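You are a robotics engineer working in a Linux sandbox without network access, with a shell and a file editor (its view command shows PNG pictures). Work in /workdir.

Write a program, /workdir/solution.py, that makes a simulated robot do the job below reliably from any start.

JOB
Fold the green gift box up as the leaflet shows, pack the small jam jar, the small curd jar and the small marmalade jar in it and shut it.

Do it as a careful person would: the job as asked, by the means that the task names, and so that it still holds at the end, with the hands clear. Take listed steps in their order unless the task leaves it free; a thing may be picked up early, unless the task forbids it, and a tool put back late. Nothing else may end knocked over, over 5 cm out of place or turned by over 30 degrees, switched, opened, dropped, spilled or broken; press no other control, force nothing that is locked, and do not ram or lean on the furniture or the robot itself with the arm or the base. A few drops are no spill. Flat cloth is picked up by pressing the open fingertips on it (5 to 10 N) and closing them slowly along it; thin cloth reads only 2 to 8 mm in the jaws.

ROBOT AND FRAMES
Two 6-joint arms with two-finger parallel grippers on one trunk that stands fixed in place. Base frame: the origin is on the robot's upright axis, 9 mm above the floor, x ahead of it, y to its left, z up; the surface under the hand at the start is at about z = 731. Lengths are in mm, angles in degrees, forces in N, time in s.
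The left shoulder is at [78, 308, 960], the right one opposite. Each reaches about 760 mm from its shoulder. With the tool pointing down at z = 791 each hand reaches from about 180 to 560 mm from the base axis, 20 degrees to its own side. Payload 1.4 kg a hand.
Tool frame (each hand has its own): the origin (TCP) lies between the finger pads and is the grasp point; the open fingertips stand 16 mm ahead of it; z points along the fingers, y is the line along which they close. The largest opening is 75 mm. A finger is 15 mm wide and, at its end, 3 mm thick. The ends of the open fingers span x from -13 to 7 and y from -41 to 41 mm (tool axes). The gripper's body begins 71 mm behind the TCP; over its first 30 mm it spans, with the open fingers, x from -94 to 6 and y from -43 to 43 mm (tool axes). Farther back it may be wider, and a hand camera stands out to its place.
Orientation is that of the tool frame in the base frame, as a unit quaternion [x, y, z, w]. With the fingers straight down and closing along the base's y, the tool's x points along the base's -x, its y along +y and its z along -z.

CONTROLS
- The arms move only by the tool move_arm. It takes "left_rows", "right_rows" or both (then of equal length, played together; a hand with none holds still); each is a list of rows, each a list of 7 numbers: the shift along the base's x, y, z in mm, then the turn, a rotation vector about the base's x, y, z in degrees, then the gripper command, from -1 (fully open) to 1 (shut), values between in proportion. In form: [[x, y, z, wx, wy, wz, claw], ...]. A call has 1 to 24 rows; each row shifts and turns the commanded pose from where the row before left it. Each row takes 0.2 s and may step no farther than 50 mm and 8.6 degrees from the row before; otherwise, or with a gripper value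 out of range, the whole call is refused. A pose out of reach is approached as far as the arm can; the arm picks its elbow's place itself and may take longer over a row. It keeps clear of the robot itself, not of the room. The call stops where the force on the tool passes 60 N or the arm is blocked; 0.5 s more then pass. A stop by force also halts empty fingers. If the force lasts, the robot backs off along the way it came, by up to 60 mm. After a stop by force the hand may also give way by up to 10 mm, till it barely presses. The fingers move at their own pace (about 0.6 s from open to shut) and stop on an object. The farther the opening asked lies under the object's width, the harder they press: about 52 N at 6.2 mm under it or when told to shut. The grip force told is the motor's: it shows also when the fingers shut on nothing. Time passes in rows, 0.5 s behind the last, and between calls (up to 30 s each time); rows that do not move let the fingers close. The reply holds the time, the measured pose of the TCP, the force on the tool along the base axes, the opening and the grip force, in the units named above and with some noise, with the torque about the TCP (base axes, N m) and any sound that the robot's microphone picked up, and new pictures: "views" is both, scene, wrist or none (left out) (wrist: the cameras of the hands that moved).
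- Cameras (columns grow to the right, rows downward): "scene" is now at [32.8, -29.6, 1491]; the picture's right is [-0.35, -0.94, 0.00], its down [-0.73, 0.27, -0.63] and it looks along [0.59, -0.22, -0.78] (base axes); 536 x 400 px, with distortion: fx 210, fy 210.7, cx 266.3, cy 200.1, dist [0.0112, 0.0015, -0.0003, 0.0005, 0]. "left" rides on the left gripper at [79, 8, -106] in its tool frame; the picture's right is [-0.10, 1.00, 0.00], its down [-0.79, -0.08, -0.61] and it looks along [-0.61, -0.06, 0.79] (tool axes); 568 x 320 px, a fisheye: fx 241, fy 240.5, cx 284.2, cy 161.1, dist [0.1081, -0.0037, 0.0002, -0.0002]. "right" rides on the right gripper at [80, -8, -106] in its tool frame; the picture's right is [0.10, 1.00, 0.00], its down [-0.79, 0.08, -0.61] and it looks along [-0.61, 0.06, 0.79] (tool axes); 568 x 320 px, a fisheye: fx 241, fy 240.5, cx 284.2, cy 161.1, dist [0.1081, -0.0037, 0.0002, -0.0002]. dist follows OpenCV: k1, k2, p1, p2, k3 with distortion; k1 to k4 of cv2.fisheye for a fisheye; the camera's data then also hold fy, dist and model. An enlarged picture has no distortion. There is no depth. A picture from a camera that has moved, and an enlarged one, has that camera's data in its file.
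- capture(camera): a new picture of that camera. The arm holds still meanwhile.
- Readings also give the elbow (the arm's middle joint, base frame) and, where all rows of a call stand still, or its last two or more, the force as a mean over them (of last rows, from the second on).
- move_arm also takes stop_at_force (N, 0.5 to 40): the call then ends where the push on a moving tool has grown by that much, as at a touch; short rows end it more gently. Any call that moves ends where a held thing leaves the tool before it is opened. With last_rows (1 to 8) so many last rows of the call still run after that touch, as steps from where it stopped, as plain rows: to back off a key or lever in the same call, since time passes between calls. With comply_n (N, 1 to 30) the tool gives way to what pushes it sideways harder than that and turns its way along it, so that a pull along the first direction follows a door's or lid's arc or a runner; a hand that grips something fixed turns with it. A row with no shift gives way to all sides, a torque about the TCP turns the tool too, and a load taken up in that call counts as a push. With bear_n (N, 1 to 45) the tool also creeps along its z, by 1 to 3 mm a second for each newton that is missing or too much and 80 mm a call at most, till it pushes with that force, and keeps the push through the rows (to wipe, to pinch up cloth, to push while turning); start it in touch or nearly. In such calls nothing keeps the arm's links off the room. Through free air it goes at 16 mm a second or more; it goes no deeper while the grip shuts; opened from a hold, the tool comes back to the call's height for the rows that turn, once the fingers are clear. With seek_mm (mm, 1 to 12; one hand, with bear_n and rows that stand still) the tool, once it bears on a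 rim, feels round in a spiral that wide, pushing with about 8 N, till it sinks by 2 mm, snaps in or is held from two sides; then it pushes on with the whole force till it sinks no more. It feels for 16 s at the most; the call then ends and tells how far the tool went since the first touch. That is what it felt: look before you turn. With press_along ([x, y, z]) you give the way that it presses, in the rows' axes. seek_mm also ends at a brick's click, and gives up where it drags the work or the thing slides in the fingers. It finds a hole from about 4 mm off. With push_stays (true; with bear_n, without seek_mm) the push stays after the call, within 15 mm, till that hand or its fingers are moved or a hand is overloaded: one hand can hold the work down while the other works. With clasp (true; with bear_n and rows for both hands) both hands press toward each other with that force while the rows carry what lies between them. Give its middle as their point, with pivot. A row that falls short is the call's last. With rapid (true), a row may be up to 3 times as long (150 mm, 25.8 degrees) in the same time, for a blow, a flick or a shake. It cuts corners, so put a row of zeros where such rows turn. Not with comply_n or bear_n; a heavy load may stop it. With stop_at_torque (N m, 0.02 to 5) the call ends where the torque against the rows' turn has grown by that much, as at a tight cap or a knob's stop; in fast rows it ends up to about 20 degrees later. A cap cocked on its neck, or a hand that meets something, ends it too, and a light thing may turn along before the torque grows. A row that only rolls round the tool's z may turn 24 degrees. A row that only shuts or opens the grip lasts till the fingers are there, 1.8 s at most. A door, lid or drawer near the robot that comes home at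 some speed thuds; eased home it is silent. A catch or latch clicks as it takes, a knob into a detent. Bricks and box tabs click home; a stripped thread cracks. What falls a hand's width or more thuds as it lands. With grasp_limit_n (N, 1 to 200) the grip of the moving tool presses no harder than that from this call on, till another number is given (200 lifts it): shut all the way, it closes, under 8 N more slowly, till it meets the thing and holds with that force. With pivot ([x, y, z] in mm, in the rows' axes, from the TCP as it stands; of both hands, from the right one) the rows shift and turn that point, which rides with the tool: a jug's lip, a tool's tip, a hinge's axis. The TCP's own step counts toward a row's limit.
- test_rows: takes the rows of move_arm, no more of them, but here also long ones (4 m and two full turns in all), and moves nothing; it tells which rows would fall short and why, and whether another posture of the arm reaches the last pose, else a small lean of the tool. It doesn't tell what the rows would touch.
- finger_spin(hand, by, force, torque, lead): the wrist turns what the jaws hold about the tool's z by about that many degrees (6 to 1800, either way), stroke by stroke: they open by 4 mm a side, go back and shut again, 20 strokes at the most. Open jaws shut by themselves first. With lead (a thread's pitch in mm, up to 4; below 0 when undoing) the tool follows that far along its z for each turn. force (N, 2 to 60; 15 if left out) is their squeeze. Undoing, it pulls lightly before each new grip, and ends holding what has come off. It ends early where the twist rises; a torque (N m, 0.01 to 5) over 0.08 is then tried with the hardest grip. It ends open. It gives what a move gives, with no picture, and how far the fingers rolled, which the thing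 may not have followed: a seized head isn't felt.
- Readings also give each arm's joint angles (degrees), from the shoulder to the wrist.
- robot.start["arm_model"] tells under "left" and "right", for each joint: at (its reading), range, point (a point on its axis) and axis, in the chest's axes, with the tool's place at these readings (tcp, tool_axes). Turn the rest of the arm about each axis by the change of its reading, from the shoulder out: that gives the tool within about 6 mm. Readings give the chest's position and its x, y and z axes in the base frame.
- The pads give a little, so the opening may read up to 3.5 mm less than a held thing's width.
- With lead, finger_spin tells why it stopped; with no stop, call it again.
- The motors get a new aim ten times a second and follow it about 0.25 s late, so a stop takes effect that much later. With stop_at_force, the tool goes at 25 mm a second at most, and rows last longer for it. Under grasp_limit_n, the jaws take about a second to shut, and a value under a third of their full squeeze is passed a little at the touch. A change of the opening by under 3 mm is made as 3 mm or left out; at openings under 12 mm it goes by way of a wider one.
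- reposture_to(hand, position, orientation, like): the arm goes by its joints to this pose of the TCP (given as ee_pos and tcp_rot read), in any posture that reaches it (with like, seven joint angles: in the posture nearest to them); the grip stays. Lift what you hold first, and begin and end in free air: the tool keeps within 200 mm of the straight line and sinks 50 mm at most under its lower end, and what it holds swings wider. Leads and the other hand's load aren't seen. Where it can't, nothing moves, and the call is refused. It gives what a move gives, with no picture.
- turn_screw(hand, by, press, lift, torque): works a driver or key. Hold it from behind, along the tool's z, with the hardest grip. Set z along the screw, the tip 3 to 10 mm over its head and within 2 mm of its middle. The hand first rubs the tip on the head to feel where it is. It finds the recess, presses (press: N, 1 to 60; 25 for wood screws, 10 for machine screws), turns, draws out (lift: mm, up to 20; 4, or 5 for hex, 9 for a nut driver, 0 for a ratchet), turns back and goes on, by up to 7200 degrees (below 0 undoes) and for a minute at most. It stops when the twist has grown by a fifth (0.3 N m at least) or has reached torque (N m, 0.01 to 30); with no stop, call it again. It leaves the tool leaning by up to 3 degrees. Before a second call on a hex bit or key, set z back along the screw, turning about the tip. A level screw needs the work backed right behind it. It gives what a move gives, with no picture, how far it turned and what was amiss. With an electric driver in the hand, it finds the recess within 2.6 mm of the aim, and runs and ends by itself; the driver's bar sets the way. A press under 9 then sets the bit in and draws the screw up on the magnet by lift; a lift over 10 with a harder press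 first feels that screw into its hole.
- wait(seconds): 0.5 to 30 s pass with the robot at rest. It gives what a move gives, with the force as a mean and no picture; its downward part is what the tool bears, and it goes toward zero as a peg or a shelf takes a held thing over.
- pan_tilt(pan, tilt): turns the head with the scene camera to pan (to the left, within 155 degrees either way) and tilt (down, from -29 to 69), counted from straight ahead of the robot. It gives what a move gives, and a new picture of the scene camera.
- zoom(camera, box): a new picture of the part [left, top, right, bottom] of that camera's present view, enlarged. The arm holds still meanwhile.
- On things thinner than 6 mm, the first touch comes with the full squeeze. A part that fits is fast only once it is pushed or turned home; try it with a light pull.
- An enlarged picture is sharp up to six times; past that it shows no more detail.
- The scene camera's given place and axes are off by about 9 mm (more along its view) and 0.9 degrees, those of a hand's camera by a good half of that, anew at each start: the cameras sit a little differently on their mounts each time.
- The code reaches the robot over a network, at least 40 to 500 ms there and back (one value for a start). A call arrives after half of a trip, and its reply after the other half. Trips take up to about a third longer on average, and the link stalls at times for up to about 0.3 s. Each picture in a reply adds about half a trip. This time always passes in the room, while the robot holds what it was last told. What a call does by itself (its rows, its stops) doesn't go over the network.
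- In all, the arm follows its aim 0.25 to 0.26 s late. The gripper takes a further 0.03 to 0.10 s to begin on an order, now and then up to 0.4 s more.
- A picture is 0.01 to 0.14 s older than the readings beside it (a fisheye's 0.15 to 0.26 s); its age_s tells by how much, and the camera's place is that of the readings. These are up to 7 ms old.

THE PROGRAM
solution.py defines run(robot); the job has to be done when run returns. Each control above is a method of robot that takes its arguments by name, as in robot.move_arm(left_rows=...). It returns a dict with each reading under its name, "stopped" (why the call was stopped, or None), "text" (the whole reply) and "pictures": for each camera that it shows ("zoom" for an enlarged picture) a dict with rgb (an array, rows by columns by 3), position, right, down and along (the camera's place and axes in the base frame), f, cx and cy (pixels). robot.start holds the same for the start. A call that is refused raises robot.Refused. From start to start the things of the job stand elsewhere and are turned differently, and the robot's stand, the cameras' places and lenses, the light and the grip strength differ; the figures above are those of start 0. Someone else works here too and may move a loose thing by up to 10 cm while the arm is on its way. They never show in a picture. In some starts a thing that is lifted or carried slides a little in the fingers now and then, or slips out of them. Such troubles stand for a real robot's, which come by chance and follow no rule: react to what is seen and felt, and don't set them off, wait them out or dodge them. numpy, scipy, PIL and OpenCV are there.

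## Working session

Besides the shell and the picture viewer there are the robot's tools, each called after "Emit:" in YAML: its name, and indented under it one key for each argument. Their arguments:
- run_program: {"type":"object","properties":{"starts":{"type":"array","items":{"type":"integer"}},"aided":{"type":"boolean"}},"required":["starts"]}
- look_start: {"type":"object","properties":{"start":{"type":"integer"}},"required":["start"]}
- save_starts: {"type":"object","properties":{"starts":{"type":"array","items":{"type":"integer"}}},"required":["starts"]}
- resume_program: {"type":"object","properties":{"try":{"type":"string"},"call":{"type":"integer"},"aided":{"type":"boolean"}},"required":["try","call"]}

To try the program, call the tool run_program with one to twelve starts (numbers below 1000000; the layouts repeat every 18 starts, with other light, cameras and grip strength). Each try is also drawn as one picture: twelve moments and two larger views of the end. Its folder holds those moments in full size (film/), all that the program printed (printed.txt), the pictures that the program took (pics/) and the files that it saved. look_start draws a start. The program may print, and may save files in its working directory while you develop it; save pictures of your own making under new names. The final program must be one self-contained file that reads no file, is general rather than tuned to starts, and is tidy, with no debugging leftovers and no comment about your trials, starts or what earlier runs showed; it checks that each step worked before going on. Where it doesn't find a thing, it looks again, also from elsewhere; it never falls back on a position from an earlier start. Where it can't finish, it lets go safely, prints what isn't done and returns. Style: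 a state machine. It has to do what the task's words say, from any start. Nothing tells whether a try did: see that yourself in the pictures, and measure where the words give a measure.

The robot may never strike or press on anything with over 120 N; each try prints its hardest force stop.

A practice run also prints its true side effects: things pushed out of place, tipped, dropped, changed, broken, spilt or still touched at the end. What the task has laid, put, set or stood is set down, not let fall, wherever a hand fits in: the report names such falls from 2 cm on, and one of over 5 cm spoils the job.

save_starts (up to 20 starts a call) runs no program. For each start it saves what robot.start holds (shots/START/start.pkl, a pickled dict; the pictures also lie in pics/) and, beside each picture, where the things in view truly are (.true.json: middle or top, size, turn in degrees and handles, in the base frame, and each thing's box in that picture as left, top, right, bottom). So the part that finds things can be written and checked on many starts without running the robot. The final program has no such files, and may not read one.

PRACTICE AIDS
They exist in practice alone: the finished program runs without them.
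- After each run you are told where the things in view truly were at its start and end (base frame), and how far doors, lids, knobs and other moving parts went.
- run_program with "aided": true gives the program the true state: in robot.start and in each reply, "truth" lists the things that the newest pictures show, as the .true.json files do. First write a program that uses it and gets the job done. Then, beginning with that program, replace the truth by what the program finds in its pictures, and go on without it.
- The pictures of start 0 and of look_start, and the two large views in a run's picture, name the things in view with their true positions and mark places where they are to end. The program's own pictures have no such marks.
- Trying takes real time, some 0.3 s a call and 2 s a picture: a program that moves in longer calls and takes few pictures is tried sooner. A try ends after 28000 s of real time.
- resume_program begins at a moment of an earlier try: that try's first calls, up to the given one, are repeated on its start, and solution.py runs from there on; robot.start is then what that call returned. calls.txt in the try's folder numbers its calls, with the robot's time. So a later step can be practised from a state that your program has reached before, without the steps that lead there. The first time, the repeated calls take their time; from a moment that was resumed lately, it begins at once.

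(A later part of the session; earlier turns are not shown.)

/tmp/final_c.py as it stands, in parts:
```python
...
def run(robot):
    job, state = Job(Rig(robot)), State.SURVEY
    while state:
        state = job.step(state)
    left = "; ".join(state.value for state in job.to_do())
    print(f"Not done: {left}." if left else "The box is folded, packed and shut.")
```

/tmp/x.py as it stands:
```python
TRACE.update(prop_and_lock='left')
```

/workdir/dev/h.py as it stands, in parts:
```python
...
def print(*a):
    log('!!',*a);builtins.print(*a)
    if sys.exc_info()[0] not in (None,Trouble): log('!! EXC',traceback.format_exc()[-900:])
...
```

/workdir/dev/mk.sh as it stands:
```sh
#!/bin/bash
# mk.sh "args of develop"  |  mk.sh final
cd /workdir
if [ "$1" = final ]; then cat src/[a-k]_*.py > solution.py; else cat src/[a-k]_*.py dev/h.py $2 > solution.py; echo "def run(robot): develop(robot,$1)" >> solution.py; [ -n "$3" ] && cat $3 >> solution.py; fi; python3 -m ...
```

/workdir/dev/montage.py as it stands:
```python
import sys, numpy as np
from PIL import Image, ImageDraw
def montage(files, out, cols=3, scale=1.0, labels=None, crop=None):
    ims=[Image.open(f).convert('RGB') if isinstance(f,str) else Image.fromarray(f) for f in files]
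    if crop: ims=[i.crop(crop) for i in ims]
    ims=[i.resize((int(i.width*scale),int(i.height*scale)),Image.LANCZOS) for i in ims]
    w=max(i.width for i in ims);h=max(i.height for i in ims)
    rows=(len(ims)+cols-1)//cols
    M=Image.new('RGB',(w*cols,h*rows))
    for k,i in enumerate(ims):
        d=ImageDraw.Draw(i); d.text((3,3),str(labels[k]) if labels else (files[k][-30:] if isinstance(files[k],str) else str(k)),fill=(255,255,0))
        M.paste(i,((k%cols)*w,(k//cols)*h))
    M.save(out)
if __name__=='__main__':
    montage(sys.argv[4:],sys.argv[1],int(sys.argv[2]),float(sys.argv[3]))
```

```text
truly, at the start (base frame, mm): green gift box middle [460.0, -132.0, 741.0], turned -88.0 degrees; small jam jar middle [658.0, 65.0, 760.0], turned -49.0 degrees; green gift box inside top [464.0, -132.0, 743.0], turned -88.0 degrees; small curd jar middle [429.0, 149.0, 760.0], turned -6.0 degrees; small marmalade jar middle [346.0, -348.0, 760.0], turned -61.0 degrees; green gift box right front ear middle [382.0, -248.0, 741.0], turned to -0.0 degrees (shut 90.0, open 0.0); green gift box right outer wall middle [464.0, -257.0, 741.0], turned to -0.0 degrees (shut 90.0, open 0.0); green gift box front wall middle [377.0, -136.0, 741.0], turned to 0.0 degrees (shut 90.0, open 0.0); green gift box right wall top middle [466.0, -292.0, 741.0], turned to -0.0 degrees (shut 90.0, open 0.0); green gift box right inner wall middle [467.0, -326.0, 741.0], turned to -0.0 degrees (shut 90.0, open 0.0); green gift box right back ear middle [545.0, -242.0, 741.0], turned to 0.0 degrees (shut 90.0, open 0.0); green gift box back wall middle [543.0, -129.0, 741.0], turned to -0.0 degrees (shut 90.0, open 0.0); green gift box left front ear middle [374.0, -23.0, 741.0],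 turned to -0.0 degrees (shut 90.0, open 0.0); green gift box left outer wall middle [455.0, -8.0, 741.0], turned to -0.0 degrees (shut 90.0, open 0.0); green gift box right lid wing middle [628.0, -231.0, 741.0], turned to 0.0 degrees (shut 90.0, open 0.0); green gift box lid middle [624.0, -126.0, 741.0], turned to -0.0 degrees (shut 90.0, open 0.0)
truly, at the end (base frame, mm): green gift box middle [411.0, -6.0, 741.0], turned -93.0 degrees; small jam jar middle [403.0, -3.0, 763.0], turned -121.0 degrees; green gift box inside top [415.0, -6.0, 743.0], turned -93.0 degrees; small curd jar middle [414.0, 46.0, 763.0], turned -81.0 degrees; green gift box right wall top middle [407.0, -96.0, 804.0], turned to 94.1 degrees (shut 90.0, open 0.0); green gift box left wall top middle [416.0, 84.0, 804.0], turned to 94.7 degrees (shut 90.0, open 0.0); green gift box right front ear middle [377.0, -95.0, 772.0], turned to 89.4 degrees (shut 90.0, open 0.0); green gift box left front ear middle [387.0, 85.0, 772.0], turned to 89.4 degrees (shut 90.0, open 0.0); green gift box right outer wall middle [406.0, -99.0, 773.0], turned to 89.6 degrees (shut 90.0, open 0.0); green gift box left outer wall middle [417.0, 87.0, 773.0], turned to 89.6 degrees (shut 90.0, open 0.0); green gift box right inner wall middle [407.0, -92.0, 773.0], turned to 85.3 degrees (shut 90.0, open 0.0); green gift box right lid wing middle [409.0, -88.0, 779.0], turned to 89.0 degrees (shut 90.0, open 0.0); green gift box left inner wall middle [416.0, 80.0, 773.0], turned to 84.6 degrees (shut 90.0, open 0.0); green gift box left lid wing middle [417.0, 76.0, 779.0], turned to 89.0 degrees (shut 90.0, open 0.0)
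truly, parts that move: green gift box right front ear turns from 90 (shut) to 0 (open) degrees: -0 at the start, -76.5 to 172 on the way, 89.4 at the end; green gift box right outer wall turns from 90 (shut) to 0 (open) degrees: -0 at the start, -0 to 90.4 on the way, 89.6 at the end; green gift box front wall turns from 90 (shut) to 0 (open) degrees: 0 at the start, 0 to 160.8 on the way, 89.2 at the end; green gift box right wall top turns from 90 (shut) to 0 (open) degrees: -0 at the start, -0 to 98.2 on the way, 94.1 at the end; green gift box right inner wall turns from 90 (shut) to 0 (open) degrees: -0 at the start, -0 to 109 on the way, 85.3 at the end; green gift box right back ear turns from 90 (shut) to 0 (open) degrees: 0 at the start, -69 to 171 on the way, 89.5 at the end; green gift box back wall turns from 90 (shut) to 0 (open) degrees: -0 at the start, -0 to 159.1 on the way, 91.2 at the end; green gift box left front ear turns from 90 (shut) to 0 (open) degrees: -0 at the start, -76.5 to 171.9 on the way, 89.4 at the end
The box is folded, packed and shut.

start 151: the program ran to its end; ended at 1316 s after 771 calls; force stops 0; side effects: none; picture: runs/187_start151/film.png
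truly, at the start (base frame, mm): green gift box middle [508.0, 75.0, 745.0], turned 138.0 degrees; small jam jar middle [387.0, 382.0, 764.0], turned -139.0 degrees; green gift box inside top [505.0, 72.0, 747.0], turned 138.0 degrees; small curd jar middle [610.0, 376.0, 764.0], turned -162.0 degrees; small marmalade jar middle [662.0, -124.0, 764.0], turned -164.0 degrees; green gift box right lid wing middle [320.0, 22.0, 745.0], turned to 0.0 degrees (shut 90.0, open 0.0); green gift box right inner wall middle [363.0, 204.0, 745.0], turned to -0.0 degrees (shut 90.0, open 0.0); green gift box tuck flap middle [347.0, -106.0, 745.0], turned to -0.0 degrees (shut 90.0, open 0.0); green gift box right wall top middle [388.0, 182.0, 745.0], turned to -0.0 degrees (shut 90.0, open 0.0); green gift box lid middle [398.0, -48.0, 745.0], turned to -0.0 degrees (shut 90.0, open 0.0); green gift box right outer wall middle [414.0, 158.0, 745.0], turned to -0.0 degrees (shut 90.0, open 0.0); green gift box right back ear middle [369.0, 89.0, 745.0], turned to 0.0 degrees (shut 90.0, open 0.0); green gift box right front ear middle [478.0, 211.0, 745.0], turned to -0.0 degrees (shut 90.0, open 0.0); green gift box back wall middle [452.0, 13.0, 745.0], turned to -0.0 degrees (shut 90.0, open 0.0); green gift box left lid wing middle [477.0, -117.0, 745.0], turned to 0.0 degrees (shut 90.0, open 0.0); green gift box left back ear middle [537.0, -61.0, 745.0], turned to 0.0 degrees (shut 90.0, open 0.0)
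truly, at the end (base frame, mm): green gift box middle [439.0, -16.0, 745.0], turned -90.0 degrees; small jam jar middle [433.0, -14.0, 767.0], turned 115.0 degrees; green gift box inside top [443.0, -16.0, 747.0], turned -90.0 degrees; small curd jar middle [450.0, 39.0, 767.0], turned 101.0 degrees; green gift box right wall top middle [438.0, -106.0, 808.0], turned to 93.9 degrees (shut 90.0, open 0.0); green gift box left wall top middle [439.0, 75.0, 808.0], turned to 93.0 degrees (shut 90.0, open 0.0); green gift box right front ear middle [409.0, -106.0, 776.0], turned to 89.4 degrees (shut 90.0, open 0.0)
truly, parts that move: green gift box right lid wing turns from 90 (shut) to 0 (open) degrees: 0 at the start, 0 to 146 on the way, 89 at the end; green gift box right inner wall turns from 90 (shut) to 0 (open) degrees: -0 at the start, -0 to 111.1 on the way, 85.4 at the end; green gift box tuck flap turns from 90 (shut) to 0 (open) degrees: -0 at the start, -0 to 133.9 on the way, 88.1 at the end; green gift box right wall top turns from 90 (shut) to 0 (open) degrees: -0 at the start, -0 to 99.1 on the way, 93.9 at the end; green gift box lid turns from 90 (shut) to 0 (open) degrees: -0 at the start, -65.6 to 91.5 on the way, 91.5 at the end; green gift box right outer wall turns from 90 (shut) to 0 (open) degrees: -0 at the start, -1 to 90.4 on the way, 89.6 at the end; green gift box right back ear turns from 90 (shut) to 0 (open) degrees: 0 at the start, -61.5 to 171.9 on the way, 89.5 at the end; green gift box right front ear turns from 90 (shut) to 0 (open) degrees: -0 at the start, -71.3 to 172 on the way, 89.4 at the end
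Trying to slide the blank within reach: a finger has lost its corner.
Trying to slide the blank within reach: the blank doesn't slide to its place.
Trying to slide the blank within reach: the box doesn't look as it should.
Trying to slide the blank within reach: a finger has lost its corner.
The box is folded, packed and shut.

start 152: the program ran to its end; ended at 1175 s after 577 calls; force stops 0; side effects: none; picture: runs/187_start152/film.png
truly, at the start (base frame, mm): green gift box middle [406.0, -49.0, 736.0], turned -120.0 degrees; small jam jar middle [627.0, 232.0, 754.0], turned -98.0 degrees; green gift box inside top [409.0, -51.0, 737.0], turned -120.0 degrees; small curd jar middle [550.0, 155.0, 754.0], turned 148.0 degrees; small marmalade jar middle [455.0, -306.0, 754.0], turned -94.0 degrees; green gift box right back ear middle [421.0, -187.0, 736.0], turned to 0.0 degrees (shut 90.0, open 0.0); green gift box right outer wall middle [344.0, -157.0, 736.0], turned to -0.0 degrees (shut 90.0, open 0.0); green gift box right wall top middle [327.0, -187.0, 736.0], turned to -0.0 degrees (shut 90.0, open 0.0); green gift box right inner wall middle [310.0, -217.0, 736.0], turned to -0.0 degrees (shut 90.0, open 0.0); green gift box right lid wing middle [497.0, -221.0, 736.0], turned to 0.0 degrees (shut 90.0, open 0.0); green gift box back wall middle [478.0, -90.0, 736.0], turned to -0.0 degrees (shut 90.0, open 0.0); green gift box right front ear middle [279.0, -106.0, 736.0], turned to -0.0 degrees (shut 90.0, open 0.0); green gift box lid middle [549.0, -130.0, 736.0], turned to -0.0 degrees (shut 90.0, open 0.0); green gift box front wall middle [334.0, -8.0, 736.0], turned to 0.0 degrees (shut 90.0, open 0.0); green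 gift box tuck flap middle [616.0, -169.0, 736.0], turned to -0.0 degrees (shut 90.0, open 0.0); green gift box left back ear middle [533.0, 9.0, 736.0], turned to 0.0 degrees (shut 90.0, open 0.0)
truly, at the end (base frame, mm): green gift box middle [397.0, -10.0, 736.0], turned -89.0 degrees; small jam jar middle [389.0, -8.0, 757.0], turned 177.0 degrees; green gift box inside top [401.0, -9.0, 737.0], turned -89.0 degrees; small curd jar middle [399.0, 46.0, 757.0], turned 63.0 degrees; green gift box right wall top middle [399.0, -100.0, 798.0], turned to 93.8 degrees (shut 90.0, open 0.0); green gift box right front ear middle [370.0, -100.0, 766.0], turned to 89.4 degrees (shut 90.0, open 0.0); green gift box right outer wall middle [399.0, -103.0, 767.0], turned to 89.6 degrees (shut 90.0, open 0.0); green gift box left wall top middle [394.0, 81.0, 799.0], turned to 92.3 degrees (shut 90.0, open 0.0); green gift box right inner wall middle [399.0, -96.0, 768.0], turned to 85.6 degrees (shut 90.0, open 0.0); green gift box right lid wing middle [400.0, -92.0, 773.0], turned to 89.0 degrees (shut 90.0, open 0.0); green gift box left front ear middle [365.0, 80.0, 766.0], turned to 89.4 degrees (shut 90.0, open 0.0); green gift box left outer wall middle [394.0, 84.0, 767.0], turned to 89.6 degrees (shut 90.0, open 0.0); green gift box left inner wall middle [395.0, 77.0, 768.0], turned to 87.1 degrees (shut 90.0, open 0.0)
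truly, parts that move: green gift box right back ear turns from 90 (shut) to 0 (open) degrees: 0 at the start, -43.9 to 172 on the way, 89.4 at the end; green gift box right outer wall turns from 90 (shut) to 0 (open) degrees: -0 at the start, -0 to 90.4 on the way, 89.6 at the end; green gift box right wall top turns from 90 (shut) to 0 (open) degrees: -0 at the start, -0 to 93.9 on the way, 93.8 at the end; green gift box right inner wall turns from 90 (shut) to 0 (open) degrees: -0 at the start, -0 to 106.4 on the way, 85.6 at the end; green gift box right lid wing turns from 90 (shut) to 0 (open) degrees: 0 at the start, 0 to 148.1 on the way, 89 at the end; green gift box back wall turns from 90 (shut) to 0 (open) degrees: -0 at the start, -0 to 151.8 on the way, 91.2 at the end; green gift box right front ear turns from 90 (shut) to 0 (open) degrees: -0 at the start, -55.2 to 172 on the way, 89.4 at the end; green gift box lid turns from 90 (shut) to 0 (open) degrees: -0 at the start, -59.4 to 91.5 on the way, 91.5 at the end
Trying to pack the jars: the left hand holds no jar.
Trying to pack the jars: the left hand holds no jar.
The box is folded, packed and shut.

start 153: the program ran to its end; ended at 1215 s after 570 calls; force stops 0; side effects: none; picture: runs/187_start153/film.png
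truly, at the start (base frame, mm): green gift box middle [476.0, -100.0, 748.0], turned -149.0 degrees; small jam jar middle [593.0, 214.0, 766.0], turned -138.0 degrees; green gift box inside top [478.0, -104.0, 749.0], turned -149.0 degrees; small curd jar middle [416.0, 123.0, 766.0], turned -156.0 degrees; small marmalade jar middle [462.0, -362.0, 766.0], turned 13.0 degrees; green gift box right front ear middle [337.0, -88.0, 748.0], turned to -0.0 degrees (shut 90.0, open 0.0); green gift box right wall top middle [339.0, -183.0, 748.0], turned to -0.0 degrees (shut 90.0, open 0.0); green gift box right inner wall middle [310.0, -200.0, 748.0], turned to -0.0 degrees (shut 90.0, open 0.0); green gift box right outer wall middle [369.0, -165.0, 748.0], turned to -0.0 degrees (shut 90.0, open 0.0); green gift box right back ear middle [421.0, -228.0, 748.0], turned to 0.0 degrees (shut 90.0, open 0.0); green gift box front wall middle [433.0, -29.0, 748.0], turned to 0.0 degrees (shut 90.0, open 0.0); green gift box back wall middle [519.0, -171.0, 748.0], turned to -0.0 degrees (shut 90.0, open 0.0); green gift box right lid wing middle [471.0, -295.0, 748.0], turned to 0.0 degrees (shut 90.0, open 0.0); green gift box left front ear middle [530.0, 28.0, 748.0], turned to -0.0 degrees (shut 90.0, open 0.0); green gift box lid middle [561.0, -241.0, 748.0], turned to -0.0 degrees (shut 90.0, open 0.0); green gift box left outer wall middle [583.0, -36.0, 748.0], turned to -0.0 degrees (shut 90.0, open 0.0)
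truly, at the end (base frame, mm): green gift box middle [413.0, -1.0, 748.0], turned -92.0 degrees; small jam jar middle [408.0, -2.0, 769.0], turned 139.0 degrees; green gift box inside top [417.0, -1.0, 749.0], turned -92.0 degrees; small curd jar middle [420.0, 50.0, 769.0], turned 142.0 degrees; green gift box left wall top middle [416.0, 89.0, 811.0], turned to 94.2 degrees (shut 90.0, open 0.0); green gift box left front ear middle [387.0, 90.0, 778.0], turned to 89.4 degrees (shut 90.0, open 0.0); green gift box right wall top middle [410.0, -91.0, 811.0], turned to 93.5 degrees (shut 90.0, open 0.0); green gift box left outer wall middle [416.0, 93.0, 780.0], turned to 89.6 degrees (shut 90.0, open 0.0); green gift box right front ear middle [381.0, -90.0, 778.0], turned to 89.4 degrees (shut 90.0, open 0.0)
truly, parts that move: green gift box right front ear turns from 90 (shut) to 0 (open) degrees: -0 at the start, -75.4 to 172 on the way, 89.4 at the end; green gift box right wall top turns from 90 (shut) to 0 (open) degrees: -0 at the start, -0 to 93.8 on the way, 93.5 at the end; green gift box right inner wall turns from 90 (shut) to 0 (open) degrees: -0 at the start, -0 to 110.9 on the way, 85.9 at the end; green gift box right outer wall turns from 90 (shut) to 0 (open) degrees: -0 at the start, -0.1 to 90.4 on the way, 89.6 at the end; green gift box right back ear turns from 90 (shut) to 0 (open) degrees: 0 at the start, -66.1 to 167.2 on the way, 89.5 at the end; green gift box front wall turns from 90 (shut) to 0 (open) degrees: 0 at the start, -0.1 to 160.9 on the way, 89.2 at the end; green gift box back wall turns from 90 (shut) to 0 (open) degrees: -0 at the start, -0.1 to 158.8 on the way, 91.2 at the end; green gift box right lid wing turns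 from 90 (shut) to 0 (open) degrees: 0 at the start, 0 to 144.2 on the way, 89 at the end
Trying to roll the right side wall in: the right outer panel stands at 15 degrees.
Trying to raise the side walls: the box doesn't look as it should.
The box is folded, packed and shut.

start 154: the program ran to its end; ended at 1121 s after 560 calls; force stops 0; side effects: none; picture: runs/187_start154/film.png
truly, at the start (base frame, mm): green gift box middle [378.0, 13.0, 750.0], turned -66.0 degrees; small jam jar middle [547.0, 221.0, 768.0], turned -179.0 degrees; green gift box inside top [381.0, 14.0, 751.0], turned -66.0 degrees; small curd jar middle [448.0, 307.0, 768.0], turned 30.0 degrees; small marmalade jar middle [609.0, -188.0, 768.0], turned 60.0 degrees; green gift box right front ear middle [350.0, -124.0, 750.0], turned to -0.0 degrees (shut 90.0, open 0.0); green gift box front wall middle [302.0, -22.0, 750.0], turned to 0.0 degrees (shut 90.0, open 0.0); green gift box left inner wall middle [298.0, 189.0, 750.0], turned to -0.0 degrees (shut 90.0, open 0.0); green gift box left wall top middle [312.0, 158.0, 750.0], turned to -0.0 degrees (shut 90.0, open 0.0); green gift box left back ear middle [406.0, 149.0, 750.0], turned to 0.0 degrees (shut 90.0, open 0.0); green gift box right outer wall middle [429.0, -101.0, 750.0], turned to -0.0 degrees (shut 90.0, open 0.0); green gift box left outer wall middle [326.0, 126.0, 750.0], turned to -0.0 degrees (shut 90.0, open 0.0); green gift box right wall top middle [444.0, -133.0, 750.0], turned to -0.0 degrees (shut 90.0, open 0.0); green gift box left lid wing middle [484.0, 176.0, 750.0], turned to 0.0 degrees (shut 90.0, open 0.0); green gift box right inner wall middle [458.0, -164.0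, 750.0], turned to -0.0 degrees (shut 90.0, open 0.0); green gift box left front ear middle [257.0, 81.0, 750.0], turned to -0.0 degrees (shut 90.0, open 0.0)
truly, at the end (base frame, mm): green gift box middle [405.0, -5.0, 750.0], turned -91.0 degrees; small jam jar middle [394.0, -3.0, 771.0], turned 100.0 degrees; green gift box inside top [409.0, -5.0, 751.0], turned -91.0 degrees; small curd jar middle [410.0, 48.0, 771.0], turned -60.0 degrees; green gift box right wall top middle [403.0, -95.0, 812.0], turned to 93.7 degrees (shut 90.0, open 0.0); green gift box right front ear middle [373.0, -95.0, 780.0], turned to 89.4 degrees (shut 90.0, open 0.0); green gift box right outer wall middle [403.0, -99.0, 781.0], turned to 89.6 degrees (shut 90.0, open 0.0); green gift box left wall top middle [406.0, 85.0, 812.0], turned to 93.2 degrees (shut 90.0, open 0.0); green gift box right inner wall middle [403.0, -91.0, 782.0], turned to 85.6 degrees (shut 90.0, open 0.0); green gift box left front ear middle [377.0, 86.0, 780.0], turned to 89.4 degrees (shut 90.0, open 0.0); green gift box right lid wing middle [404.0, -87.0, 787.0], turned to 89.0 degrees (shut 90.0, open 0.0); green gift box left outer wall middle [407.0, 88.0, 781.0], turned to 89.6 degrees (shut 90.0, open 0.0)
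truly, parts that move: green gift box right front ear turns from 90 (shut) to 0 (open) degrees: -0 at the start, -75.9 to 172 on the way, 89.4 at the end; green gift box front wall turns from 90 (shut) to 0 (open) degrees: 0 at the start, 0 to 160.8 on the way, 89.2 at the end; green gift box left inner wall turns from 90 (shut) to 0 (open) degrees: -0 at the start, -0 to 114.1 on the way, 86.1 at the end; green gift box left wall top turns from 90 (shut) to 0 (open) degrees: -0 at the start, -0 to 93.3 on the way, 93.2 at the end; green gift box left back ear turns from 90 (shut) to 0 (open) degrees: 0 at the start, -56.4 to 155.5 on the way, 89.5 at the end; green gift box right outer wall turns from 90 (shut) to 0 (open) degrees: -0 at the start, -0.2 to 90.4 on the way, 89.6 at the end; green gift box left outer wall turns from 90 (shut) to 0 (open) degrees: -0 at the start, -0 to 90.4 on the way, 89.6 at the end; green gift box right wall top turns from 90 (shut) to 0 (open) degrees: -0 at the start, -0 to 93.8 on the way, 93.7 at the end
The box is folded, packed and shut.

start 155: the program ran to its end; ended at 1204 s after 533 calls; force stops 0; side effects: none; picture: runs/187_start155/film.png
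truly, at the start (base frame, mm): green gift box middle [405.0, 220.0, 733.0], turned 92.0 degrees; small jam jar middle [177.0, 507.0, 751.0], turned -39.0 degrees; green gift box inside top [401.0, 220.0, 734.0], turned 92.0 degrees; small curd jar middle [273.0, 519.0, 751.0], turned 24.0 degrees; small marmalade jar middle [306.0, 60.0, 751.0], turned -60.0 degrees; green gift box left lid wing middle [244.0, 110.0, 733.0], turned to 0.0 degrees (shut 90.0, open 0.0); green gift box left back ear middle [327.0, 105.0, 733.0], turned to 0.0 degrees (shut 90.0, open 0.0); green gift box right back ear middle [321.0, 330.0, 733.0], turned to 0.0 degrees (shut 90.0, open 0.0); green gift box left inner wall middle [411.0, 26.0, 733.0], turned to -0.0 degrees (shut 90.0, open 0.0); green gift box left wall top middle [410.0, 60.0, 733.0], turned to -0.0 degrees (shut 90.0, open 0.0); green gift box right inner wall middle [400.0, 414.0, 733.0], turned to -0.0 degrees (shut 90.0, open 0.0); green gift box right wall top middle [401.0, 380.0, 733.0], turned to -0.0 degrees (shut 90.0, open 0.0); green gift box right lid wing middle [238.0, 320.0, 733.0], turned to 0.0 degrees (shut 90.0, open 0.0); green gift box left outer wall middle [409.0, 95.0, 733.0], turned to -0.0 degrees (shut 90.0, open 0.0); green gift box right outer wall middle [402.0, 345.0, 733.0], turned to -0.0 degrees (shut 90.0, open 0.0); green gift box lid middle [241.0, 215.0, 733.0], turned to -0.0 degrees (shut 90.0, open 0.0)
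truly, at the end (base frame, mm): green gift box middle [410.0, -25.0, 733.0], turned -89.0 degrees; small jam jar middle [404.0, -23.0, 754.0], turned 170.0 degrees; green gift box inside top [414.0, -25.0, 734.0], turned -89.0 degrees; small marmalade jar middle [415.0, 28.0, 754.0], turned -101.0 degrees; green gift box right wall top middle [412.0, -115.0, 796.0], turned to 94.1 degrees (shut 90.0, open 0.0); green gift box right front ear middle [383.0, -116.0, 763.0], turned to 89.4 degrees (shut 90.0, open 0.0); green gift box right outer wall middle [412.0, -118.0, 765.0], turned to 89.6 degrees (shut 90.0, open 0.0); green gift box right inner wall middle [412.0, -111.0, 765.0], turned to 85.2 degrees (shut 90.0, open 0.0); green gift box right lid wing middle [413.0, -107.0, 771.0], turned to 89.0 degrees (shut 90.0, open 0.0); green gift box left wall top middle [407.0, 65.0, 796.0], turned to 93.4 degrees (shut 90.0, open 0.0)
truly, parts that move: green gift box left lid wing turns from 90 (shut) to 0 (open) degrees: 0 at the start, -1.5 to 144.5 on the way, 89 at the end; green gift box left back ear turns from 90 (shut) to 0 (open) degrees: 0 at the start, -49.3 to 158.9 on the way, 89.5 at the end; green gift box right back ear turns from 90 (shut) to 0 (open) degrees: 0 at the start, -49.3 to 172 on the way, 89.5 at the end; green gift box left inner wall turns from 90 (shut) to 0 (open) degrees: -0 at the start, -0 to 104.7 on the way, 86 at the end; green gift box left wall top turns from 90 (shut) to 0 (open) degrees: -0 at the start, -0 to 97.4 on the way, 93.4 at the end; green gift box right inner wall turns from 90 (shut) to 0 (open) degrees: -0 at the start, -0 to 111.8 on the way, 85.2 at the end; green gift box right wall top turns from 90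 (shut) to 0 (open) degrees: -0 at the start, -0 to 98.7 on the way, 94.1 at the end; green gift box right lid wing turns from 90 (shut) to 0 (open) degrees: 0 at the start, -0.1 to 147.4 on the way, 89 at the end
The box is folded, packed and shut.

start 156: the program ran to its end; ended at 1225 s after 556 calls; force stops 0; side effects: none; picture: runs/187_start156/film.png
truly, at the start (base frame, mm): green gift box middle [408.0, 139.0, 745.0], turned -102.0 degrees; small jam jar middle [386.0, 398.0, 763.0], turned 126.0 degrees; green gift box inside top [412.0, 138.0, 746.0], turned -102.0 degrees; small curd jar middle [572.0, 314.0, 763.0], turned 104.0 degrees; small marmalade jar middle [629.0, -123.0, 763.0], turned 110.0 degrees; green gift box right front ear middle [304.0, 46.0, 745.0], turned to -0.0 degrees (shut 90.0, open 0.0); green gift box left front ear middle [352.0, 266.0, 745.0], turned to -0.0 degrees (shut 90.0, open 0.0); green gift box left inner wall middle [448.0, 328.0, 745.0], turned to -0.0 degrees (shut 90.0, open 0.0); green gift box right inner wall middle [367.0, -51.0, 745.0], turned to -0.0 degrees (shut 90.0, open 0.0); green gift box right wall top middle [374.0, -18.0, 745.0], turned to -0.0 degrees (shut 90.0, open 0.0); green gift box left wall top middle [441.0, 295.0, 745.0], turned to -0.0 degrees (shut 90.0, open 0.0); green gift box right outer wall middle [381.0, 16.0, 745.0], turned to -0.0 degrees (shut 90.0, open 0.0); green gift box left outer wall middle [434.0, 261.0, 745.0], turned to -0.0 degrees (shut 90.0, open 0.0); green gift box front wall middle [327.0, 156.0, 745.0], turned to 0.0 degrees (shut 90.0, open 0.0); green gift box left back ear middle [511.0, 232.0, 745.0], turned to 0.0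 degrees (shut 90.0, open 0.0); green gift box right back ear middle [464.0, 11.0, 745.0], turned to 0.0 degrees (shut 90.0, open 0.0)
truly, at the end (base frame, mm): green gift box middle [397.0, -5.0, 745.0], turned -92.0 degrees; small jam jar middle [407.0, 46.0, 766.0], turned 17.0 degrees; green gift box inside top [401.0, -5.0, 746.0], turned -92.0 degrees; small curd jar middle [393.0, -1.0, 766.0], turned 11.0 degrees; green gift box right wall top middle [395.0, -95.0, 807.0], turned to 93.9 degrees (shut 90.0, open 0.0); green gift box right front ear middle [365.0, -94.0, 775.0], turned to 89.4 degrees (shut 90.0, open 0.0); green gift box right outer wall middle [395.0, -99.0, 776.0], turned to 89.6 degrees (shut 90.0, open 0.0); green gift box left wall top middle [400.0, 85.0, 807.0], turned to 93.8 degrees (shut 90.0, open 0.0); green gift box right inner wall middle [395.0, -92.0, 777.0], turned to 85.4 degrees (shut 90.0, open 0.0); green gift box right lid wing middle [396.0, -88.0, 782.0], turned to 89.0 degrees (shut 90.0, open 0.0); green gift box left front ear middle [371.0, 86.0, 775.0], turned to 89.4 degrees (shut 90.0, open 0.0); green gift box left outer wall middle [400.0, 88.0, 776.0], turned to 89.6 degrees (shut 90.0, open 0.0); green gift box left inner wall middle [400.0, 81.0, 777.0], turned to 85.5 degrees (shut 90.0, open 0.0)
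truly, parts that move: green gift box right front ear turns from 90 (shut) to 0 (open) degrees: -0 at the start, -77.6 to 172 on the way, 89.4 at the end; green gift box left front ear turns from 90 (shut) to 0 (open) degrees: -0 at the start, -77.6 to 172 on the way, 89.4 at the end; green gift box left inner wall turns from 90 (shut) to 0 (open) degrees: -0 at the start, -0 to 109.7 on the way, 85.5 at the end; green gift box right inner wall turns from 90 (shut) to 0 (open) degrees: -0 at the start, -0 to 103 on the way, 85.4 at the end; green gift box right wall top turns from 90 (shut) to 0 (open) degrees: -0 at the start, -0 to 98.9 on the way, 93.9 at the end; green gift box left wall top turns from 90 (shut) to 0 (open) degrees: -0 at the start, -0 to 94.3 on the way, 93.8 at the end; green gift box right outer wall turns from 90 (shut) to 0 (open) degrees: -0 at the start, -0 to 90.4 on the way, 89.6 at the end; green gift box left outer wall turns from 90 (shut) to 0 (open) degrees: -0 at the start, -0 to 90.4 on the way, 89.6 at the end
The box is folded, packed and shut.
```

```bash
cd /workdir && S="59 95 147 148 149 150 151 152 153 154 155 156"; F=""; for s in $S; do F="$F $(ls runs/187_start$s/pics/*zoom.png | sort -V | tail -1)"; done; python3 dev/montage.py view/end187.png 4 0.7 $F; ls runs/187_start147/film; ls runs/187_start147/pics/*zoom.png | sort -V | tail -12; ls runs/187_start147; python3 -c "
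from PIL import Image;print(Image.open('view/end187.png').size)"
```

```text
00_0s.png
01_38s.png
02_75s.png
03_121s.png
04_189s.png
05_293s.png
06_407s.png
07_563s.png
08_697s.png
09_861s.png
10_1008s.png
11_1135s.png
runs/187_start147/pics/444_zoom.png
runs/187_start147/pics/461_zoom.png
runs/187_start147/pics/462_zoom.png
runs/187_start147/pics/463_zoom.png
runs/187_start147/pics/464_zoom.png
runs/187_start147/pics/465_zoom.png
runs/187_start147/pics/483_zoom.png
runs/187_start147/pics/484_zoom.png
runs/187_start147/pics/485_zoom.png
runs/187_start147/pics/486_zoom.png
runs/187_start147/pics/487_zoom.png
runs/187_start147/pics/597_zoom.png
calls.txt
film
film.png
pics
printed.txt
solution.py
(1500, 831)
```

View /workdir/view/end187.png

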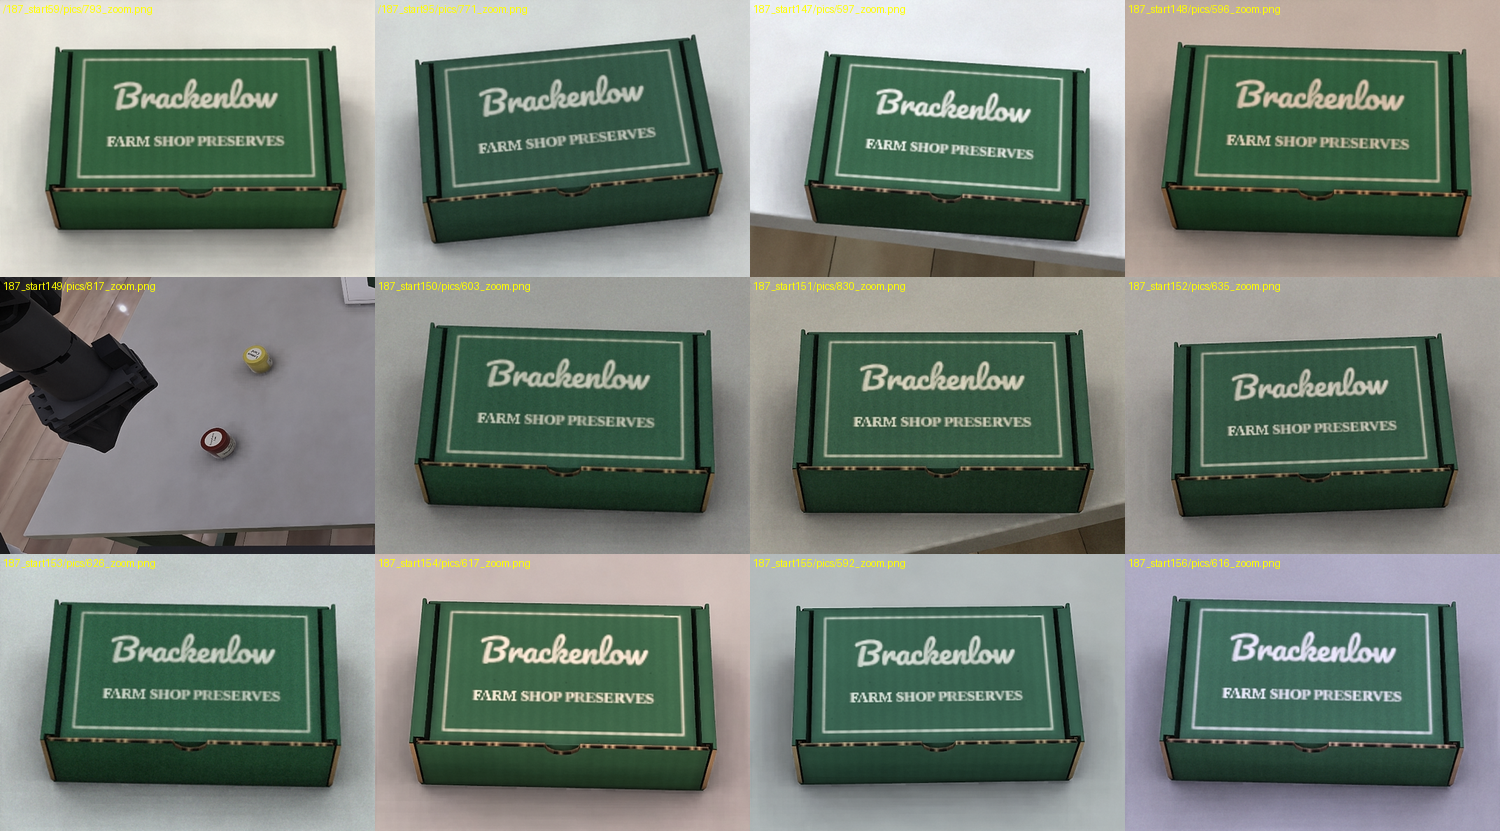

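```bash
cd /workdir && sed -n 1,150p src/h_walls.py
```

```text
# ---------------------------------------------------------------- leaflet step 2: front and back walls

FRONT_CREASE = vec(0, -HALF_Y, BOARD / 2)
PRISING_FORCES = ((10, 2), (10, 2), (14, 7), (8, 2), (14, 2))  # the fingers' squeeze and the whole hand's shove
CREASE_SETTING = 2.5  # seconds for which a crease is held, so that it springs back less


def prise_up(rig, name, edge, squeeze, shove):
    """Bends a flat panel up: one finger presses behind its crease while the other squeezes its free edge."""
    hand, span, gap = "right", 74, 5.5
    out, edge = np.sign(edge[1]) * Y, vec(*edge, 0)
    axis = np.cross(out, Z)

    def standing(lean):
        level = up(about(edge, lean * Y) @ hand_pose(edge + (gap - span / 2) * out, 180), 6 * sin(lean))
        return about(edge + gap * out, -2.4 * axis) @ level

    def goal(pose, inner, outer, opening):
        arm = pose[:3, 1] * np.sign(pose[:3, 1] @ out) * span / 2000
        return Goal(pose, opening, inner + outer, np.cross(arm, outer - inner))

    def tipped(angle):
        return about(edge - (span - gap) * out + BOARD * Z, angle * axis) @ shifted(landed, *(-gap / 2 * out))

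    landed = max(map(standing, range(0, 31, 3)), key=lambda pose: min(joint_margin(hand, rig.box @ pose), 20))
    holding = -(27.5 + 0.75 * shove) * Z - shove * out
    rig.travel({hand: Goal(backed(landed, 60), span), "left": aside(rig, "left")})
    rig.go(hand, up(landed, 12))
    rig.look(hand)
    rig.settle(hand, tolerance=2.5)
    rig.go(hand, goal(landed, -Z, -Z, span), speed=30)
    rig.go(hand, goal(landed, -20 * Z, -8 * Z, span), speed=100)
    rig.go(hand, goal(tipped(0), holding, -5 * Z, 0), grasp_limit_n=squeeze, rest=2)
    angle = 0
    while angle + rig.folds[name] < 38 and rig.width(hand) > 57:
        angle += 8
        rig.go(hand, goal(tipped(angle), holding, 4 * Z, 0), speed=40)
    rig.go(hand, goal(tipped(angle), -10 * Z, 0 * Z, FULL_OPENING), rest=1)
    rig.go(hand, tipped(angle), backed(tipped(angle), 25), backed(landed, 80), grasp_limit_n=200)
    rig.folds[name] = 12
    rig.expect_box(8, 2)
    rig.look(hand, name, doubt=6)


def lift_edge(job, name, edge):
    """Each stroke leaves the edge higher, and so gives the next one a better hold. After a slip the forces change."""
    rig, slips = job.rig, 0
    for _ in range(8):
        before = rig.folds[name]
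        if before < 13:
            prise_up(rig, name, edge, *PRISING_FORCES[slips % len(PRISING_FORCES)])
            slips += rig.folds[name] < max(before + 1, 4)
        if remoteness(rig.box, job.plan.sideways) > 60:
            place_blank(job)
    require_fold(rig, name, 11, 105)


def lift_edges(job):
    if job.rig.folds["front"] < 45:
        lift_edge(job, "front", (30, -LID_Y))
    if job.rig.folds["back"] < 28:
        lift_edge(job, "flap", (0, END_Y))


def pusher(tip, elevation, lean):
    """Fingers at tip whose wrist rises from the lid's side by elevation and leans toward the robot."""
    return pointing(tip, vec(sin(lean), cos(elevation) * cos(lean), sin(elevation) * cos(lean)), X)


def wall_stroke(side, steps, radius, drag=0.0):
    """Goals on the outside of the back (side 1) or front wall (-1); steps: wall angle, elevation, force."""
    goals = []
    for angle, elevation, force in steps:
        along, inward = vec(0, side * cos(angle), sin(angle)), vec(0, -side * sin(angle), cos(angle))
        tip = vec(-30, side * HALF_Y, BOARD / 2) + radius * along - 4.2 * inward
        goals.append(Goal(pusher(tip, 90 - side * (90 - elevation), 10), 0,
                          force * inward + min(force, 12) * drag * along))
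    return goals


def raise_front(job):
    """The wall is folded far over, since it springs back by nearly half."""
    rig, hand, other = job.rig, "right", "left"
    if rig.folds["front"] > 75:
        return
    hold = pusher((-30, 31, 4), 61, 15)
    over = wall_stroke(-1, [(8, 45, 0), (25, 45, 1), (45, 45, 3), (65, 45, 4), (90, 45, 4.5),
                            (115, 45, 5), (136, 55, 7), (146, 60, 19), (157, 63, 27)], 52)
    back = wall_stroke(-1, [(148, 60, 8), (130, 50, 3), (105, 50, 1), (85, 45, 0), (65, 45, 0)], 52)
    rig.travel({hand: Goal(up(hold, 80), 0), other: Goal(shifted(over[0].pose, 0, -35, 70), 0)})
    press(rig, hand, hold, 22)
    rig.go(other, shifted(over[0].pose, 0, -30, 8))
    rig.look(other, "front", doubt=4)
    rig.go(other, shifted(over[0].pose, 0, -22, 0))
    rig.settle(other)
    rig.go(other, *over, speed=80, rest=2)
    rig.go(other, *back, shifted(back[-1].pose, 0, -40, 70), speed=100)
    before, ears = dict(rig.folds), [f"{side} front ear" for side in HANDS]
    rig.folds.update(dict.fromkeys(ears, -35), front=86)
    rig.look(other, "front", *ears, doubt=6, otherwise=[before])
    lift_off(rig, hand, 60)
    require_fold(rig, "front", 70, 105)


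def pull_lid_up(rig, hand):
    """Pinches the flap and swings the lid up taut, so that only the back wall's crease gives."""
    def entering(y, z):
        return Goal(pusher(vec(0, END_Y + y, z) + 18 * vec(0, -sin(33), cos(33)), 33, 10), 36)

    def on_flap(back, lid, flap, pull=0):
        tip = carry(panel_frames({"back": back, "lid": lid, "flap": flap})["flap"], (0, END_Y - 20, BOARD / 2))
        return Goal(pusher(tip, back + lid + flap, 10), push=pull * vec(0, cos(back + 15), sin(back + 15)))

    rig.go(hand, entering(25, 15))
    rig.look(hand, "flap", doubt=4)
    rig.go(hand, entering(20, 5))
    rig.settle(hand)
    grip, sprung = on_flap(5, 4, 22).pose, on_flap(41, 0, 13).pose
    rig.go(hand, entering(-14, 5), grip, Goal(grip, 0), speed=100, rest=2, grasp_limit_n=200)
    require_card(rig, hand)
    rig.go(hand, *[on_flap(*step, 4) for step in ((20, 3, 18), (42, 2, 12), (65, 2, 6), (88, 2, -2))], speed=100)
    require_card(rig, hand)
    rig.folds.update(back=38)
    rig.go(hand, on_flap(65, 1, 6, 2), sprung, Goal(sprung, 24), None, backed(sprung, 45), speed=120)


def crease_back(rig, hand, other):
    """A finger gets behind the wall and folds it far over, while the other hand holds the blank against it."""
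    rig.go(hand, pusher((-30, 170, 25), 33, 10), speed=120)
    rig.go(hand, *wall_stroke(1, [(25, 30, 0), (45, 30, 1), (65, 32, 2)], 58), speed=80)
    hold = rig.goal[other]
    for steps in ([(78, 32, 3), (90, 32, 4), (100, 33, 8), (112, 36, 11)], [(124, 41, 11), (136, 46, 12)],
                  [(146, 50, 21), (157, 53, 29)]):
        counter = [hold._replace(push=hold.push + 0.4 * force * sin(angle) * Y) for angle, _, force in steps]
        rig.move({hand: wall_stroke(1, steps, 59, 0.15), other: counter}, speed=70, rest=1)
    time.sleep(CREASE_SETTING)
    back = wall_stroke(1, [(148, 52, 9), (130, 46, 3), (105, 38, 1), (85, 33, 0), (65, 30, 0)], 58)
    rig.move({hand: back, other: [hold]}, speed=100)
    rig.folds.update({f"{side} back ear": -35 for side in HANDS}, back=82, lid=-32)
    rig.go(hand, shifted(back[-1].pose, 0, 130, 30))


def raise_back(job):
    """A wall that rests short of upright would later keep the side walls from locking, and is creased again."""
    rig, hand, other = job.rig, "right", "left"
    hold, outside = pusher((-22, -24, 4), 107, 7), Goal(pusher((0, END_Y + 10, 85), 33, 10), 0)
    for _ in range(3):
        if rig.folds["back"] > 81.5:
```

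```bash
cd /workdir && python3 - <<'E'
import glob,re,subprocess
files=[]
for s in (59,95,147,148,150,151,152,153,154,155,156):
    z=sorted(glob.glob(f'runs/187_start{s}/pics/*zoom.png'),key=lambda f:int(re.search(r'(\d+)_zoom',f)[1]))
    n=[int(re.search(r'(\d+)_zoom',f)[1]) for f in z]
    groups=[[0]]
    for i in range(1,len(n)):
        (groups[-1].append(i) if n[i]-n[i-1]<=1 else groups.append([i]))
    big=[g for g in groups if len(g)>=3]
    print(s,[[n[i] for i in g] for g in groups[-6:]])
    files.append(z[big[-1][-1]])
subprocess.run(['python3','dev/montage.py','view/jars187.png','4','0.6',*files])
E
```

```text
59 [[605, 606, 607, 608, 609], [629, 630, 631, 632, 633], [650, 651, 652, 653, 654], [764], [773], [793]]
95 [[620], [640], [656], [672], [688], [771]]
147 [[62, 63, 64], [420, 421, 422], [440, 441, 442, 443, 444], [461, 462, 463, 464, 465], [483, 484, 485, 486, 487], [597]]
148 [[404, 405, 406], [418, 419, 420], [437, 438, 439, 440, 441], [459, 460, 461, 462, 463], [481, 482, 483, 484, 485], [596]]
150 [[406, 407, 408], [418, 419, 420], [442, 443, 444, 445, 446], [465, 466, 467, 468, 469], [488, 489, 490, 491, 492], [603]]
151 [[643, 644, 645], [659, 660, 661], [676, 677, 678, 679, 680], [698, 699, 700, 701, 702], [717, 718, 719, 720, 721], [830]]
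152 [[473], [475, 476, 477, 478, 479], [497], [499, 500, 501, 502, 503], [520, 521, 522, 523, 524], [635]]
153 [[438, 439, 440], [452, 453, 454], [471, 472, 473, 474, 475], [492, 493, 494, 495, 496], [514, 515, 516, 517, 518], [626]]
154 [[427, 428, 429], [440, 441, 442], [459, 460, 461, 462, 463], [481, 482, 483, 484, 485], [504, 505, 506, 507, 508], [617]]
155 [[413, 414, 415], [434, 435, 436, 437, 438], [455, 456, 457, 458], [460], [478, 479, 480, 481, 482], [592]]
156 [[420, 421, 422], [435, 436, 437], [457, 458, 459, 460, 461], [481, 482, 483, 484, 485], [502, 503, 504, 505, 506], [616]]
```

View /workdir/view/jars187.png

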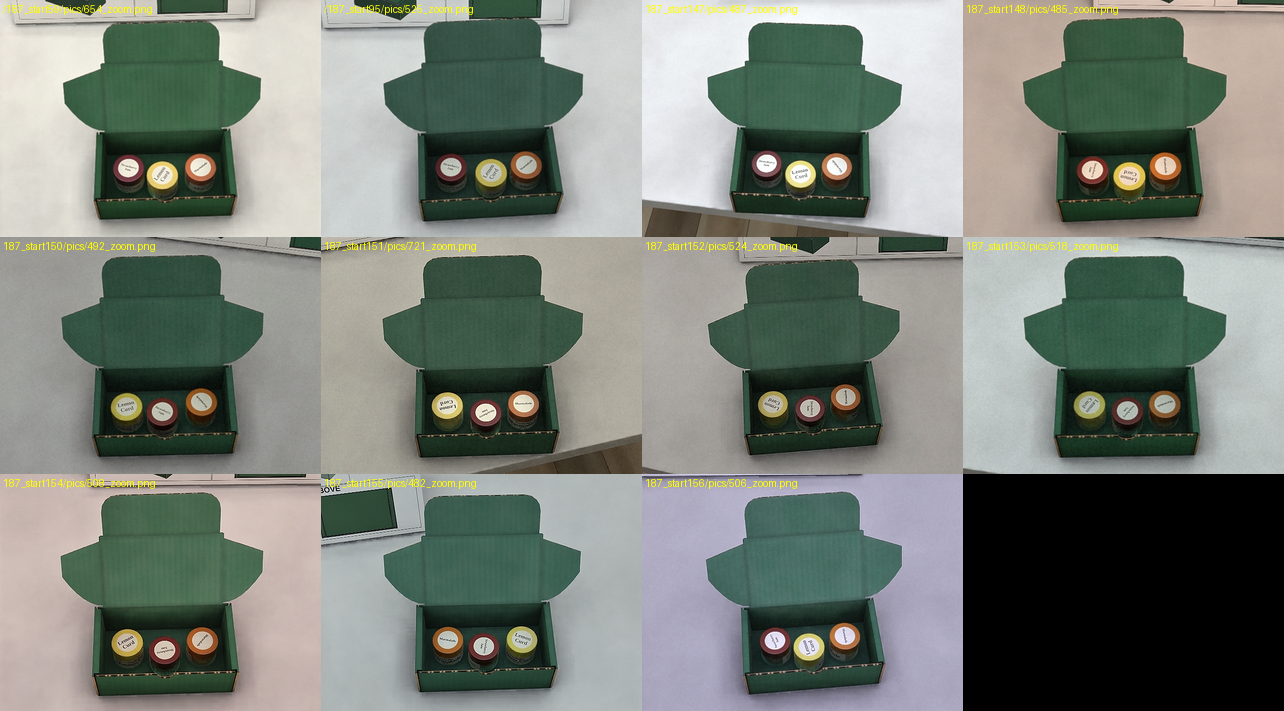

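View /workdir/runs/187_start149/film.png

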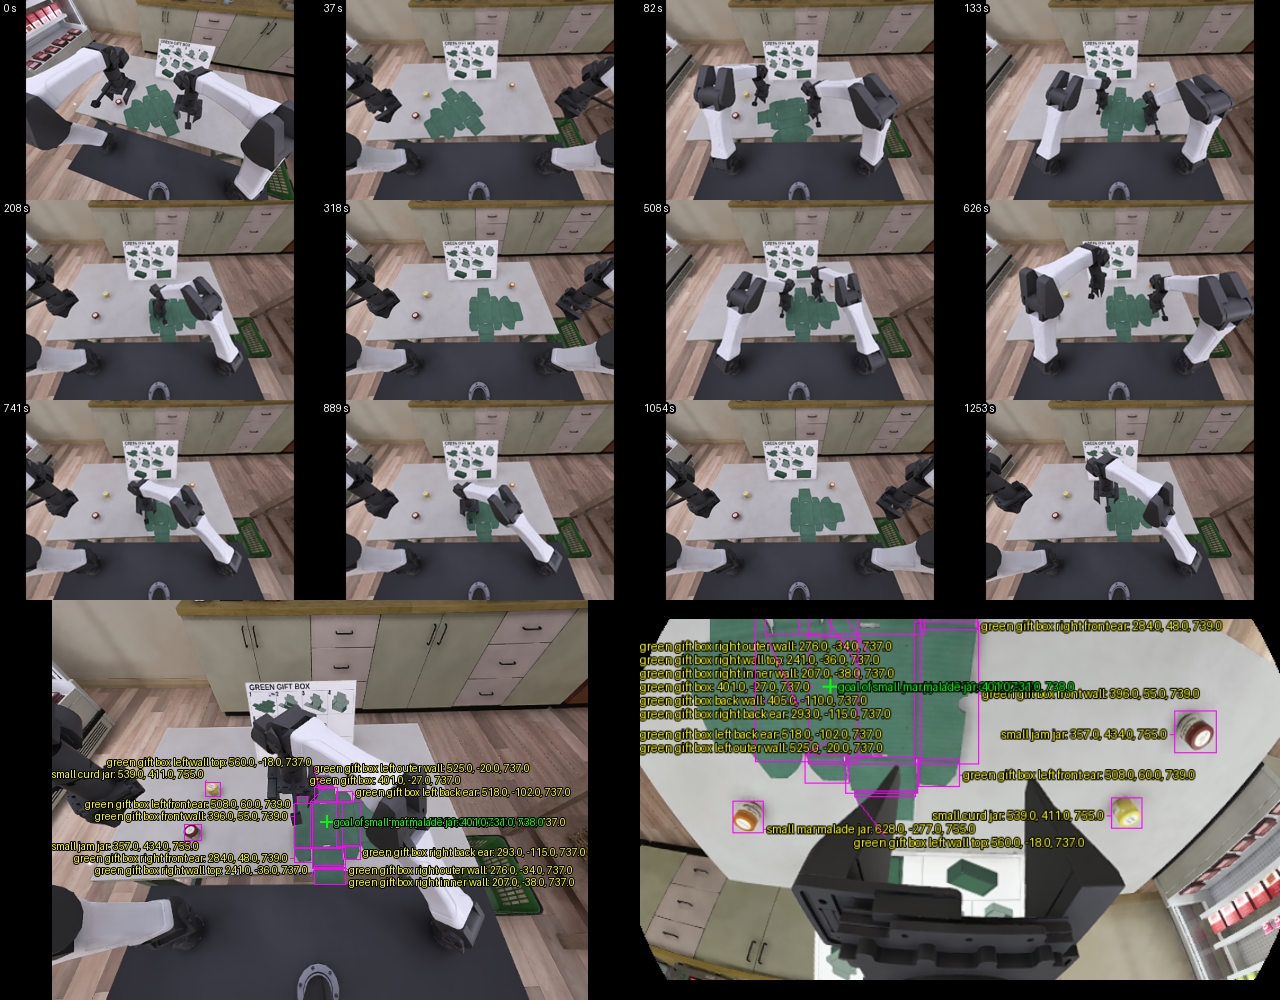

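```bash
cd /workdir && cmp solution.py runs/187_start147/solution.py && cmp solution.py /tmp/final_c.py && cp solution.py old/final_c.py && cp src/h_walls.py /tmp/h_c.py; echo "TRACE.update(prise_up='right')" > /tmp/x.py; dev/mk.sh "until='FRONT',most=1" /tmp/x.py
```

```text
(no output)
```

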